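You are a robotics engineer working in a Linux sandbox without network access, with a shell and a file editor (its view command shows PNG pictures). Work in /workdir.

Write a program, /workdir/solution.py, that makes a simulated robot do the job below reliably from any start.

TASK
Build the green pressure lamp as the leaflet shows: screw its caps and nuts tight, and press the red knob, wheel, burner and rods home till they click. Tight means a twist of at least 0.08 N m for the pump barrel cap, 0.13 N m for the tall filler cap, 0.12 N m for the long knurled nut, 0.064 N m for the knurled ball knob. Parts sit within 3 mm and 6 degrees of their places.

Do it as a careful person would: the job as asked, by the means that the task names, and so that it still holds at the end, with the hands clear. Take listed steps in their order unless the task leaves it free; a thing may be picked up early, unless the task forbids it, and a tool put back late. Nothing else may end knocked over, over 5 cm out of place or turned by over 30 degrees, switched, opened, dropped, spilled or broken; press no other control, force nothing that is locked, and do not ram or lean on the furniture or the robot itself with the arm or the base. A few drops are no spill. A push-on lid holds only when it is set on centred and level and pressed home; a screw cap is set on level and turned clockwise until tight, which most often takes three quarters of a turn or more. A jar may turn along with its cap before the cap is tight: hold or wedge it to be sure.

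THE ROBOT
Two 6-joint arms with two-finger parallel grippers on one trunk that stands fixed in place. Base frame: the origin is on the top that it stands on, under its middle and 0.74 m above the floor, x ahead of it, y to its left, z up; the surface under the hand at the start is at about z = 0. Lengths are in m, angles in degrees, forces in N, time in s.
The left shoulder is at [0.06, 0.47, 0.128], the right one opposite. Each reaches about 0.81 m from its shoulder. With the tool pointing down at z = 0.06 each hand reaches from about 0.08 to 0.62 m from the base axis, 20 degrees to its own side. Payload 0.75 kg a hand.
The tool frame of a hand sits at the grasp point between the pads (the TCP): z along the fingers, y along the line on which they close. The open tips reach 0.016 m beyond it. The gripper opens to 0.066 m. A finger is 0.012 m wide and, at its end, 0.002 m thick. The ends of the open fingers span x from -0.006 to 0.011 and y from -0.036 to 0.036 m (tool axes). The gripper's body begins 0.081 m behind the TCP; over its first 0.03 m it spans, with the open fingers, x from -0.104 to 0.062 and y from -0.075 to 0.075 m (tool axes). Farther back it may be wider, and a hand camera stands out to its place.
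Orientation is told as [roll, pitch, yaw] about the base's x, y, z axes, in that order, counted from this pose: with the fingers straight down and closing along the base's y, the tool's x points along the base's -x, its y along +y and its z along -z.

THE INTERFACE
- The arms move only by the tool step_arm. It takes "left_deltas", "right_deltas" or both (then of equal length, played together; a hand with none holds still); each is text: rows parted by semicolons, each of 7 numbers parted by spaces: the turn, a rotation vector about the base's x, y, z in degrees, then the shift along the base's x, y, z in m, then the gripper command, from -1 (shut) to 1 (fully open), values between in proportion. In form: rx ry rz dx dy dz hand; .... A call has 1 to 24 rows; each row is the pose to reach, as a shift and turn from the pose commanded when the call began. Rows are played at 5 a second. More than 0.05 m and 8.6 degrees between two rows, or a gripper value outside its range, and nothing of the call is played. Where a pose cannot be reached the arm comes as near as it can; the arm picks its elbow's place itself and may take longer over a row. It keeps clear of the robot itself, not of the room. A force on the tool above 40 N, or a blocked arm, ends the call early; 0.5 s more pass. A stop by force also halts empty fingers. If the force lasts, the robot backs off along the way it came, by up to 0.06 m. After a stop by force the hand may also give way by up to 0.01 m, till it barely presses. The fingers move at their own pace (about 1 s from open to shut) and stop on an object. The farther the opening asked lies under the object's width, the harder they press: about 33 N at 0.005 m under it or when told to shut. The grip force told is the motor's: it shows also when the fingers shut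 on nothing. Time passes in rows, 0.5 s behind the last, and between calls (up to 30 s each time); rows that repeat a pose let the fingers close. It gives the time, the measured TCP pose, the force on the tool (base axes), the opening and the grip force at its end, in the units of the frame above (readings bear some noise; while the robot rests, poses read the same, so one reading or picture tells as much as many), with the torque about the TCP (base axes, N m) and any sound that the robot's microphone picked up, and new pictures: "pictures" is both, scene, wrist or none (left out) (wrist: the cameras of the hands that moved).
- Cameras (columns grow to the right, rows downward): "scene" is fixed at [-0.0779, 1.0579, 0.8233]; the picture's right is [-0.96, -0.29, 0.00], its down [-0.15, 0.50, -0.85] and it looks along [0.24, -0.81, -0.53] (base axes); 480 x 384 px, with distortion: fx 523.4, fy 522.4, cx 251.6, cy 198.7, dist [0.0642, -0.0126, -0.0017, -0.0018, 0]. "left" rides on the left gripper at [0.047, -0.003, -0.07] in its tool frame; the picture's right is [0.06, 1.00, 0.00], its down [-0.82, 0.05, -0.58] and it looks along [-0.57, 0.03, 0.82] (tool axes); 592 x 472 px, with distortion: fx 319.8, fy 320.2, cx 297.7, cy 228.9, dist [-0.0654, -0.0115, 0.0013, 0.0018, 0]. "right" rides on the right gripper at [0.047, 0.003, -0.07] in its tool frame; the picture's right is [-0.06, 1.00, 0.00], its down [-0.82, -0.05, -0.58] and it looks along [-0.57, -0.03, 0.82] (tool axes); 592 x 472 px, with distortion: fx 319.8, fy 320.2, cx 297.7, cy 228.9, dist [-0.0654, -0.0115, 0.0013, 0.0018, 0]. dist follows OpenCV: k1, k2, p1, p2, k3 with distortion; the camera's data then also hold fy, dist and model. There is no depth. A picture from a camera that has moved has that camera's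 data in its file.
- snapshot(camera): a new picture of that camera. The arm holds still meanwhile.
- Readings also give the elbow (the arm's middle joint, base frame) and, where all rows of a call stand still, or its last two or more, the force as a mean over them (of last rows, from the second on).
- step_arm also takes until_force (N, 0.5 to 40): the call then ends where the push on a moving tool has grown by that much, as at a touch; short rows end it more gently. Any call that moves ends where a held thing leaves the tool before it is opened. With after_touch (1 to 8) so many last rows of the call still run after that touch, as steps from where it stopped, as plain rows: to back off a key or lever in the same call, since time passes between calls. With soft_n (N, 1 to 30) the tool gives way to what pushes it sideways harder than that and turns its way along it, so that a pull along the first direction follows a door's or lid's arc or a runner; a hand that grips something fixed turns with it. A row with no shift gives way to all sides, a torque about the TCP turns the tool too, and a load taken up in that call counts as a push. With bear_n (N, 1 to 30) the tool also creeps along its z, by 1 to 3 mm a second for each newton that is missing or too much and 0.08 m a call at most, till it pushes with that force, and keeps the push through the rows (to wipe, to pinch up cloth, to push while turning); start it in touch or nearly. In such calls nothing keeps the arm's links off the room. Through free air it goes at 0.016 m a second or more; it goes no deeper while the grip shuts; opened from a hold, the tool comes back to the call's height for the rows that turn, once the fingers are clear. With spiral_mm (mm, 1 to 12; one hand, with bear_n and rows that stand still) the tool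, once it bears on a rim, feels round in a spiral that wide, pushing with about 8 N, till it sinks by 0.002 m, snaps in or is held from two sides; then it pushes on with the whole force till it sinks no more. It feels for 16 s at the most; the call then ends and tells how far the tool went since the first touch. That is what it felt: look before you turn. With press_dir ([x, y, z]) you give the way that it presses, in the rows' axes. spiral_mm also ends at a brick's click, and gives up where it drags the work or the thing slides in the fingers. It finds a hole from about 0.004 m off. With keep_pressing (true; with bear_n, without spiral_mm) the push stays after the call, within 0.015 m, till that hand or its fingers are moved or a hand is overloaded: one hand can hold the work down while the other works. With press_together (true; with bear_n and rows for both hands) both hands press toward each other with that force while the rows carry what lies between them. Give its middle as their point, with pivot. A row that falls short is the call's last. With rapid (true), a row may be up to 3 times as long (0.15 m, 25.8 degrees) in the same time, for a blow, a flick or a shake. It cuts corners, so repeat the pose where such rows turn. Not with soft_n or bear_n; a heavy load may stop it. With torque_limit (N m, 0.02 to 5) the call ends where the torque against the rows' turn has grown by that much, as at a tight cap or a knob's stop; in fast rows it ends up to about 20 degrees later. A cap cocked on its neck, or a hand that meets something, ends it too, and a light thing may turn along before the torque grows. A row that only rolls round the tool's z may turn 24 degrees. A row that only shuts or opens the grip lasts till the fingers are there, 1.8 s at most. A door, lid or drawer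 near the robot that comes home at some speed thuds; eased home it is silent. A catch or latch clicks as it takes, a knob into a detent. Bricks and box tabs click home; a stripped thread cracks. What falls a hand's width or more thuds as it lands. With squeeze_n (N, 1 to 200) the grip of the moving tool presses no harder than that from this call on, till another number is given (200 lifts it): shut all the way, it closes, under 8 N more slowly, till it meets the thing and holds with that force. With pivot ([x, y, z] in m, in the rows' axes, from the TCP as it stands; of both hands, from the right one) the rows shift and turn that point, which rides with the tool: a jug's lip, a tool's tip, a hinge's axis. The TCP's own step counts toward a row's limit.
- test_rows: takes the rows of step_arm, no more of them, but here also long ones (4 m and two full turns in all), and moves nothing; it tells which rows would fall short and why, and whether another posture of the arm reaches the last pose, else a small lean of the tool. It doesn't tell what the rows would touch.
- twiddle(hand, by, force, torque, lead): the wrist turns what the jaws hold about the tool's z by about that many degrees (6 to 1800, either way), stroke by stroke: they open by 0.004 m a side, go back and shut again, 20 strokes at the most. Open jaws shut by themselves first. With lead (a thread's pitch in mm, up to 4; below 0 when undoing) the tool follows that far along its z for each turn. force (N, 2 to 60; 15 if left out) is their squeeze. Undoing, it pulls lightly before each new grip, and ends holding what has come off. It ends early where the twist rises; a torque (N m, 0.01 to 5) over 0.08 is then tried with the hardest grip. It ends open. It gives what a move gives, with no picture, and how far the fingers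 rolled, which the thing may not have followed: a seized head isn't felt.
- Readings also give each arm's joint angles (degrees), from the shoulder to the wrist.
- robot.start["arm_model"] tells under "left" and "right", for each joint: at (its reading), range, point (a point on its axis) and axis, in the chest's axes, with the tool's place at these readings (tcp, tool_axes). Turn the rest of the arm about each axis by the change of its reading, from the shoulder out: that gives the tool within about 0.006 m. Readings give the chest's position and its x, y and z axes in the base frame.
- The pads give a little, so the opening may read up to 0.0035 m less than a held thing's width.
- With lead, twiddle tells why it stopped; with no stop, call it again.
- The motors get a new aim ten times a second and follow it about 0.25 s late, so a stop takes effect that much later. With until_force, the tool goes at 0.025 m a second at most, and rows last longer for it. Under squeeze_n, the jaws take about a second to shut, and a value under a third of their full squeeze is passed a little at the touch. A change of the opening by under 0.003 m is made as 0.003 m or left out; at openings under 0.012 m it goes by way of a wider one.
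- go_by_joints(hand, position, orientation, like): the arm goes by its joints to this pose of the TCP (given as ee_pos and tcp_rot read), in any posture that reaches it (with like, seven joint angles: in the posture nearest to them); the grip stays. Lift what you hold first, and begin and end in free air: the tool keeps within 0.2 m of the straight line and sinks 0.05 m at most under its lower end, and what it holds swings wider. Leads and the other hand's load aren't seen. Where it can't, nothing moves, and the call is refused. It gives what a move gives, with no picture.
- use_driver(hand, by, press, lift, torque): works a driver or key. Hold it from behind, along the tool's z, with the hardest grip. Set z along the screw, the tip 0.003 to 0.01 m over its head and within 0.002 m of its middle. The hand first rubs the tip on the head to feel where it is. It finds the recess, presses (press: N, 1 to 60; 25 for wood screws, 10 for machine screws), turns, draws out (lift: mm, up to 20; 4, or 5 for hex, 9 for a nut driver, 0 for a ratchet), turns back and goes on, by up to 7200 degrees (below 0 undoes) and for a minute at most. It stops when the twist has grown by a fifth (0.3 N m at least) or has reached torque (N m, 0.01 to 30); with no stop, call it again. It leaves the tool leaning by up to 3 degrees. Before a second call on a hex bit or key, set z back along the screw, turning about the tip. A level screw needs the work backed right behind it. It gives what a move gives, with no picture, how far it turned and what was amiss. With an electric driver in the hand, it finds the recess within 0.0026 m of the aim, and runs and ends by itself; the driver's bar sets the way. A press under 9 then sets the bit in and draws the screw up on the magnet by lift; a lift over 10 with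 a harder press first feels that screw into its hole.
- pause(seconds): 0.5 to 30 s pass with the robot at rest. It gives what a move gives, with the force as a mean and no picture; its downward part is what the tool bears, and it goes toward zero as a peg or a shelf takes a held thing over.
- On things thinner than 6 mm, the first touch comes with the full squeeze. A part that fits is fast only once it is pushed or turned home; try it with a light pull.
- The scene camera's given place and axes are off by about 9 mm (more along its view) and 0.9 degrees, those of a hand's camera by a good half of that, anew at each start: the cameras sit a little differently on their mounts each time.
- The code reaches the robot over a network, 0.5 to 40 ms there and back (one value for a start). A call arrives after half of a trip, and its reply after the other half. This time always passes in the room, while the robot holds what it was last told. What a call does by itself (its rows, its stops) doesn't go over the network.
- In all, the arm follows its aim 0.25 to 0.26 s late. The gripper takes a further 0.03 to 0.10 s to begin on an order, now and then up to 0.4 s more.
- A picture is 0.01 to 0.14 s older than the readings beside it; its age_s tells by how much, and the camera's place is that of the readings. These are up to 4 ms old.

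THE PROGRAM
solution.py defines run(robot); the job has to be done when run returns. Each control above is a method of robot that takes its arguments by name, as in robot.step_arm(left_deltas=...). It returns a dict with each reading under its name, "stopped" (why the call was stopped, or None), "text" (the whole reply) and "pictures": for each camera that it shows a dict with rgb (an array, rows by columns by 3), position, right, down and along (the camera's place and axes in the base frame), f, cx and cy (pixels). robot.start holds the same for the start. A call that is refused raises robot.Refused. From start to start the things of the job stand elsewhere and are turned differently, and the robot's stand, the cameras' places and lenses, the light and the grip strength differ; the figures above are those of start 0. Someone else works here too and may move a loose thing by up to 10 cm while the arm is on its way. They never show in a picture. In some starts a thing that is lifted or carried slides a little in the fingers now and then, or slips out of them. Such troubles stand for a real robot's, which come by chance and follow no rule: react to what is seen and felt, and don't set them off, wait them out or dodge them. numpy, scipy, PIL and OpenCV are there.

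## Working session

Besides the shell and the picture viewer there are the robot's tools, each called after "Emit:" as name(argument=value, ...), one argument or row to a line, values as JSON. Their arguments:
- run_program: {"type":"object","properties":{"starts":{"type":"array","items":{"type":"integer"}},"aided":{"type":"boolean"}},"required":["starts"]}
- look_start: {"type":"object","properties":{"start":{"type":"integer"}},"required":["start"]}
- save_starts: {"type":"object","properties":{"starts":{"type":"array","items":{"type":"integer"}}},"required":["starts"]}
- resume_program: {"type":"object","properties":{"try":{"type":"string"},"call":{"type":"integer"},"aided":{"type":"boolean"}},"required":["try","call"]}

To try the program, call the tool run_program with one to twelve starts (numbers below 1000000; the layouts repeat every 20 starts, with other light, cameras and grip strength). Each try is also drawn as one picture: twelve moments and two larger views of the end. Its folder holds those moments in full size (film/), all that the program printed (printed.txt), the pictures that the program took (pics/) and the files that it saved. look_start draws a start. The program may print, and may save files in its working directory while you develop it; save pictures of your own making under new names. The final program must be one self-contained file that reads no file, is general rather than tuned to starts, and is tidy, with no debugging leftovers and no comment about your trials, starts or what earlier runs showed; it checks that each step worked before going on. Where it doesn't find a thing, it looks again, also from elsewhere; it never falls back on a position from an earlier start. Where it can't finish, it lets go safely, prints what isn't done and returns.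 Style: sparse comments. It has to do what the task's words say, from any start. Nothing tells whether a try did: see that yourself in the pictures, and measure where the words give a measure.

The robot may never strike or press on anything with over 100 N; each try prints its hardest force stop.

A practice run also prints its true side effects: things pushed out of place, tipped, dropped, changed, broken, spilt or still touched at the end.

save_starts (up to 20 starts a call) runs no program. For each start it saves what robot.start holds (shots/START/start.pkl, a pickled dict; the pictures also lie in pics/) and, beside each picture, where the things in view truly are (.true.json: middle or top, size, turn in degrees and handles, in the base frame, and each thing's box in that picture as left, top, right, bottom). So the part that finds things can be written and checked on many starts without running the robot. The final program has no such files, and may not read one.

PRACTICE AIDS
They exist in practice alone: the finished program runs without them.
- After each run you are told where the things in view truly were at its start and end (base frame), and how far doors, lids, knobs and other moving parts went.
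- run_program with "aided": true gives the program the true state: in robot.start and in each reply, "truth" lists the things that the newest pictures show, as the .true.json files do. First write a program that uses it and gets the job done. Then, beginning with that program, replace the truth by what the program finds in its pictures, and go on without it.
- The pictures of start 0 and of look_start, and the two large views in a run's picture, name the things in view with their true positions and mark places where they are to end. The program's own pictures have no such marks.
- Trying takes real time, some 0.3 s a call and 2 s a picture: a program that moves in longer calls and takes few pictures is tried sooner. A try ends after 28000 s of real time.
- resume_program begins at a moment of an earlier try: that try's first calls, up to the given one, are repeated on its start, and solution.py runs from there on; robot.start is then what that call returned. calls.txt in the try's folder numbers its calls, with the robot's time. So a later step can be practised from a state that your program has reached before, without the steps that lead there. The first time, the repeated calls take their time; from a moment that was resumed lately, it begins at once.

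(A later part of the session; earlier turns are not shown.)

View /tmp/a.png

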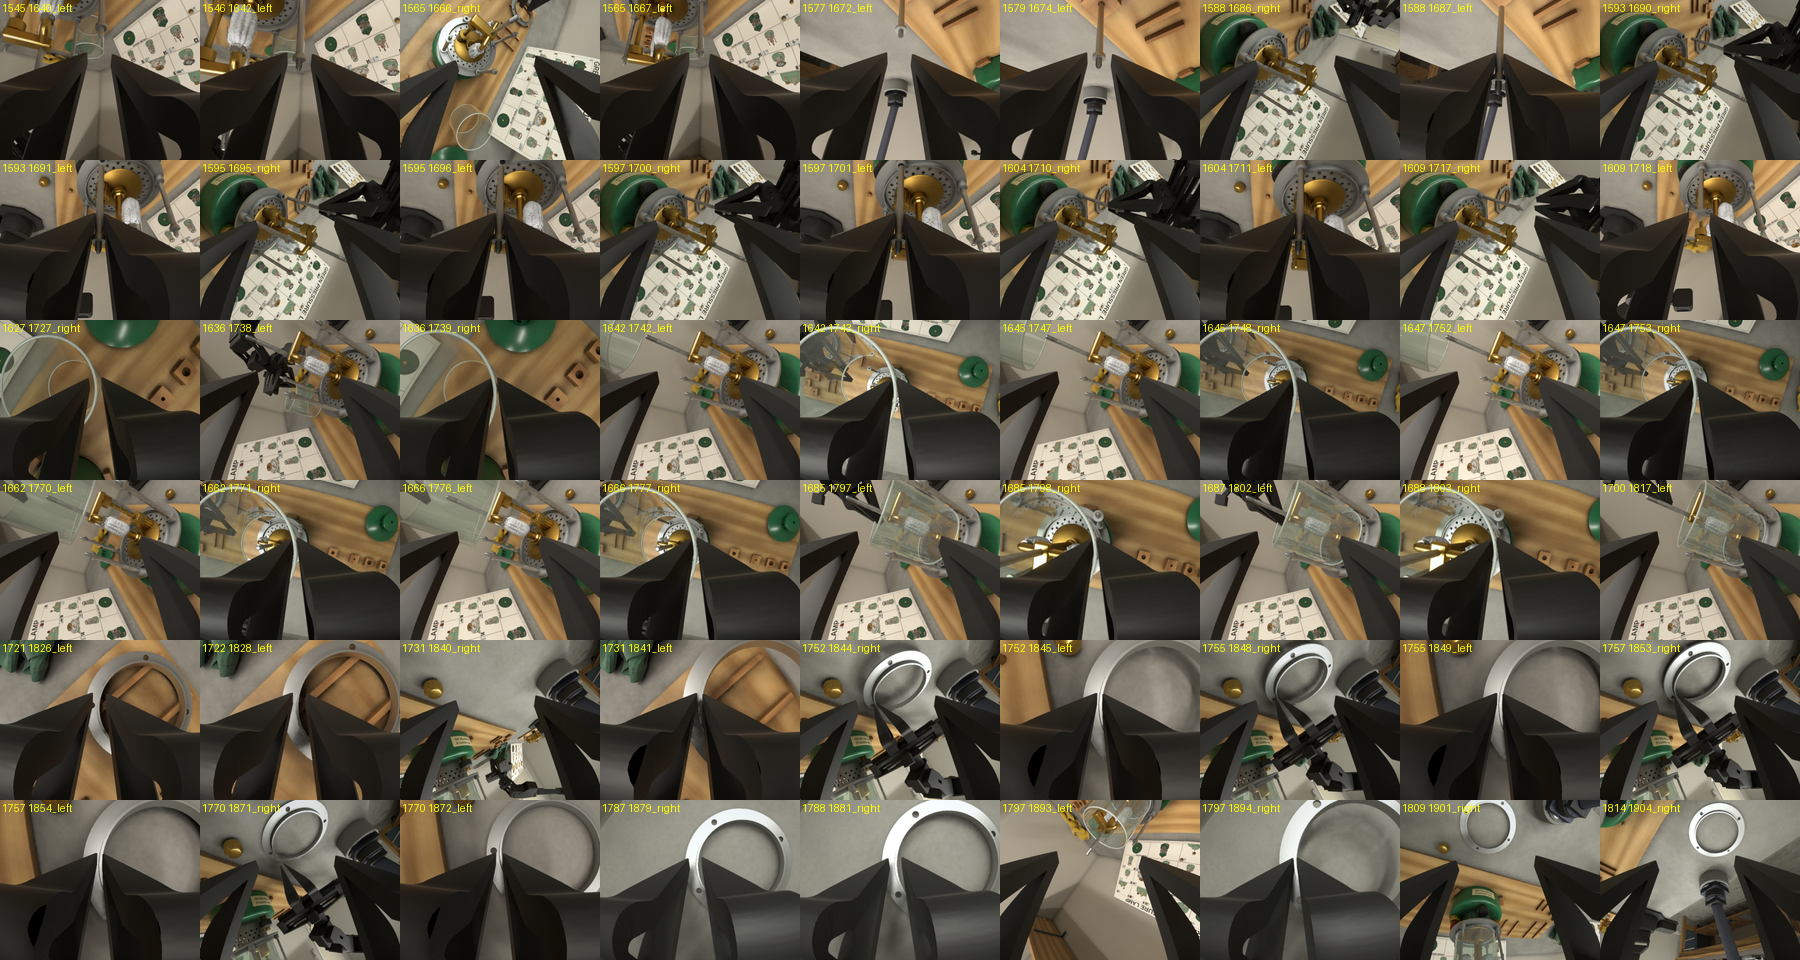

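View /tmp/b.png

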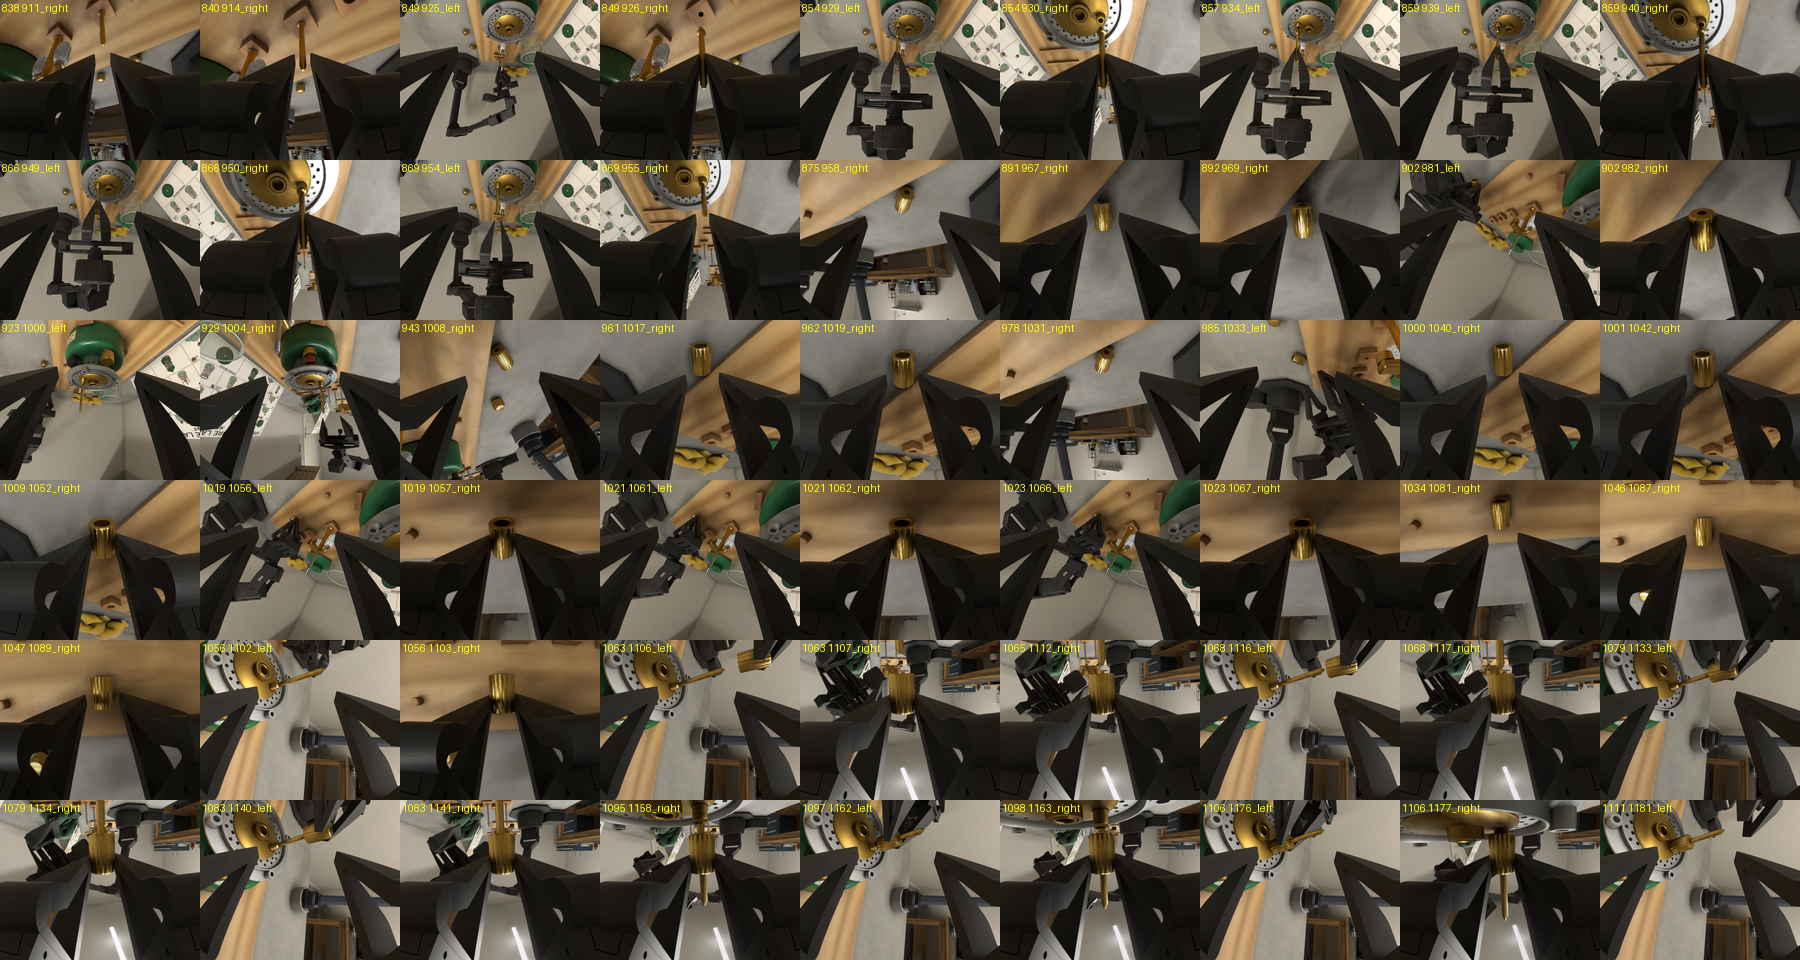

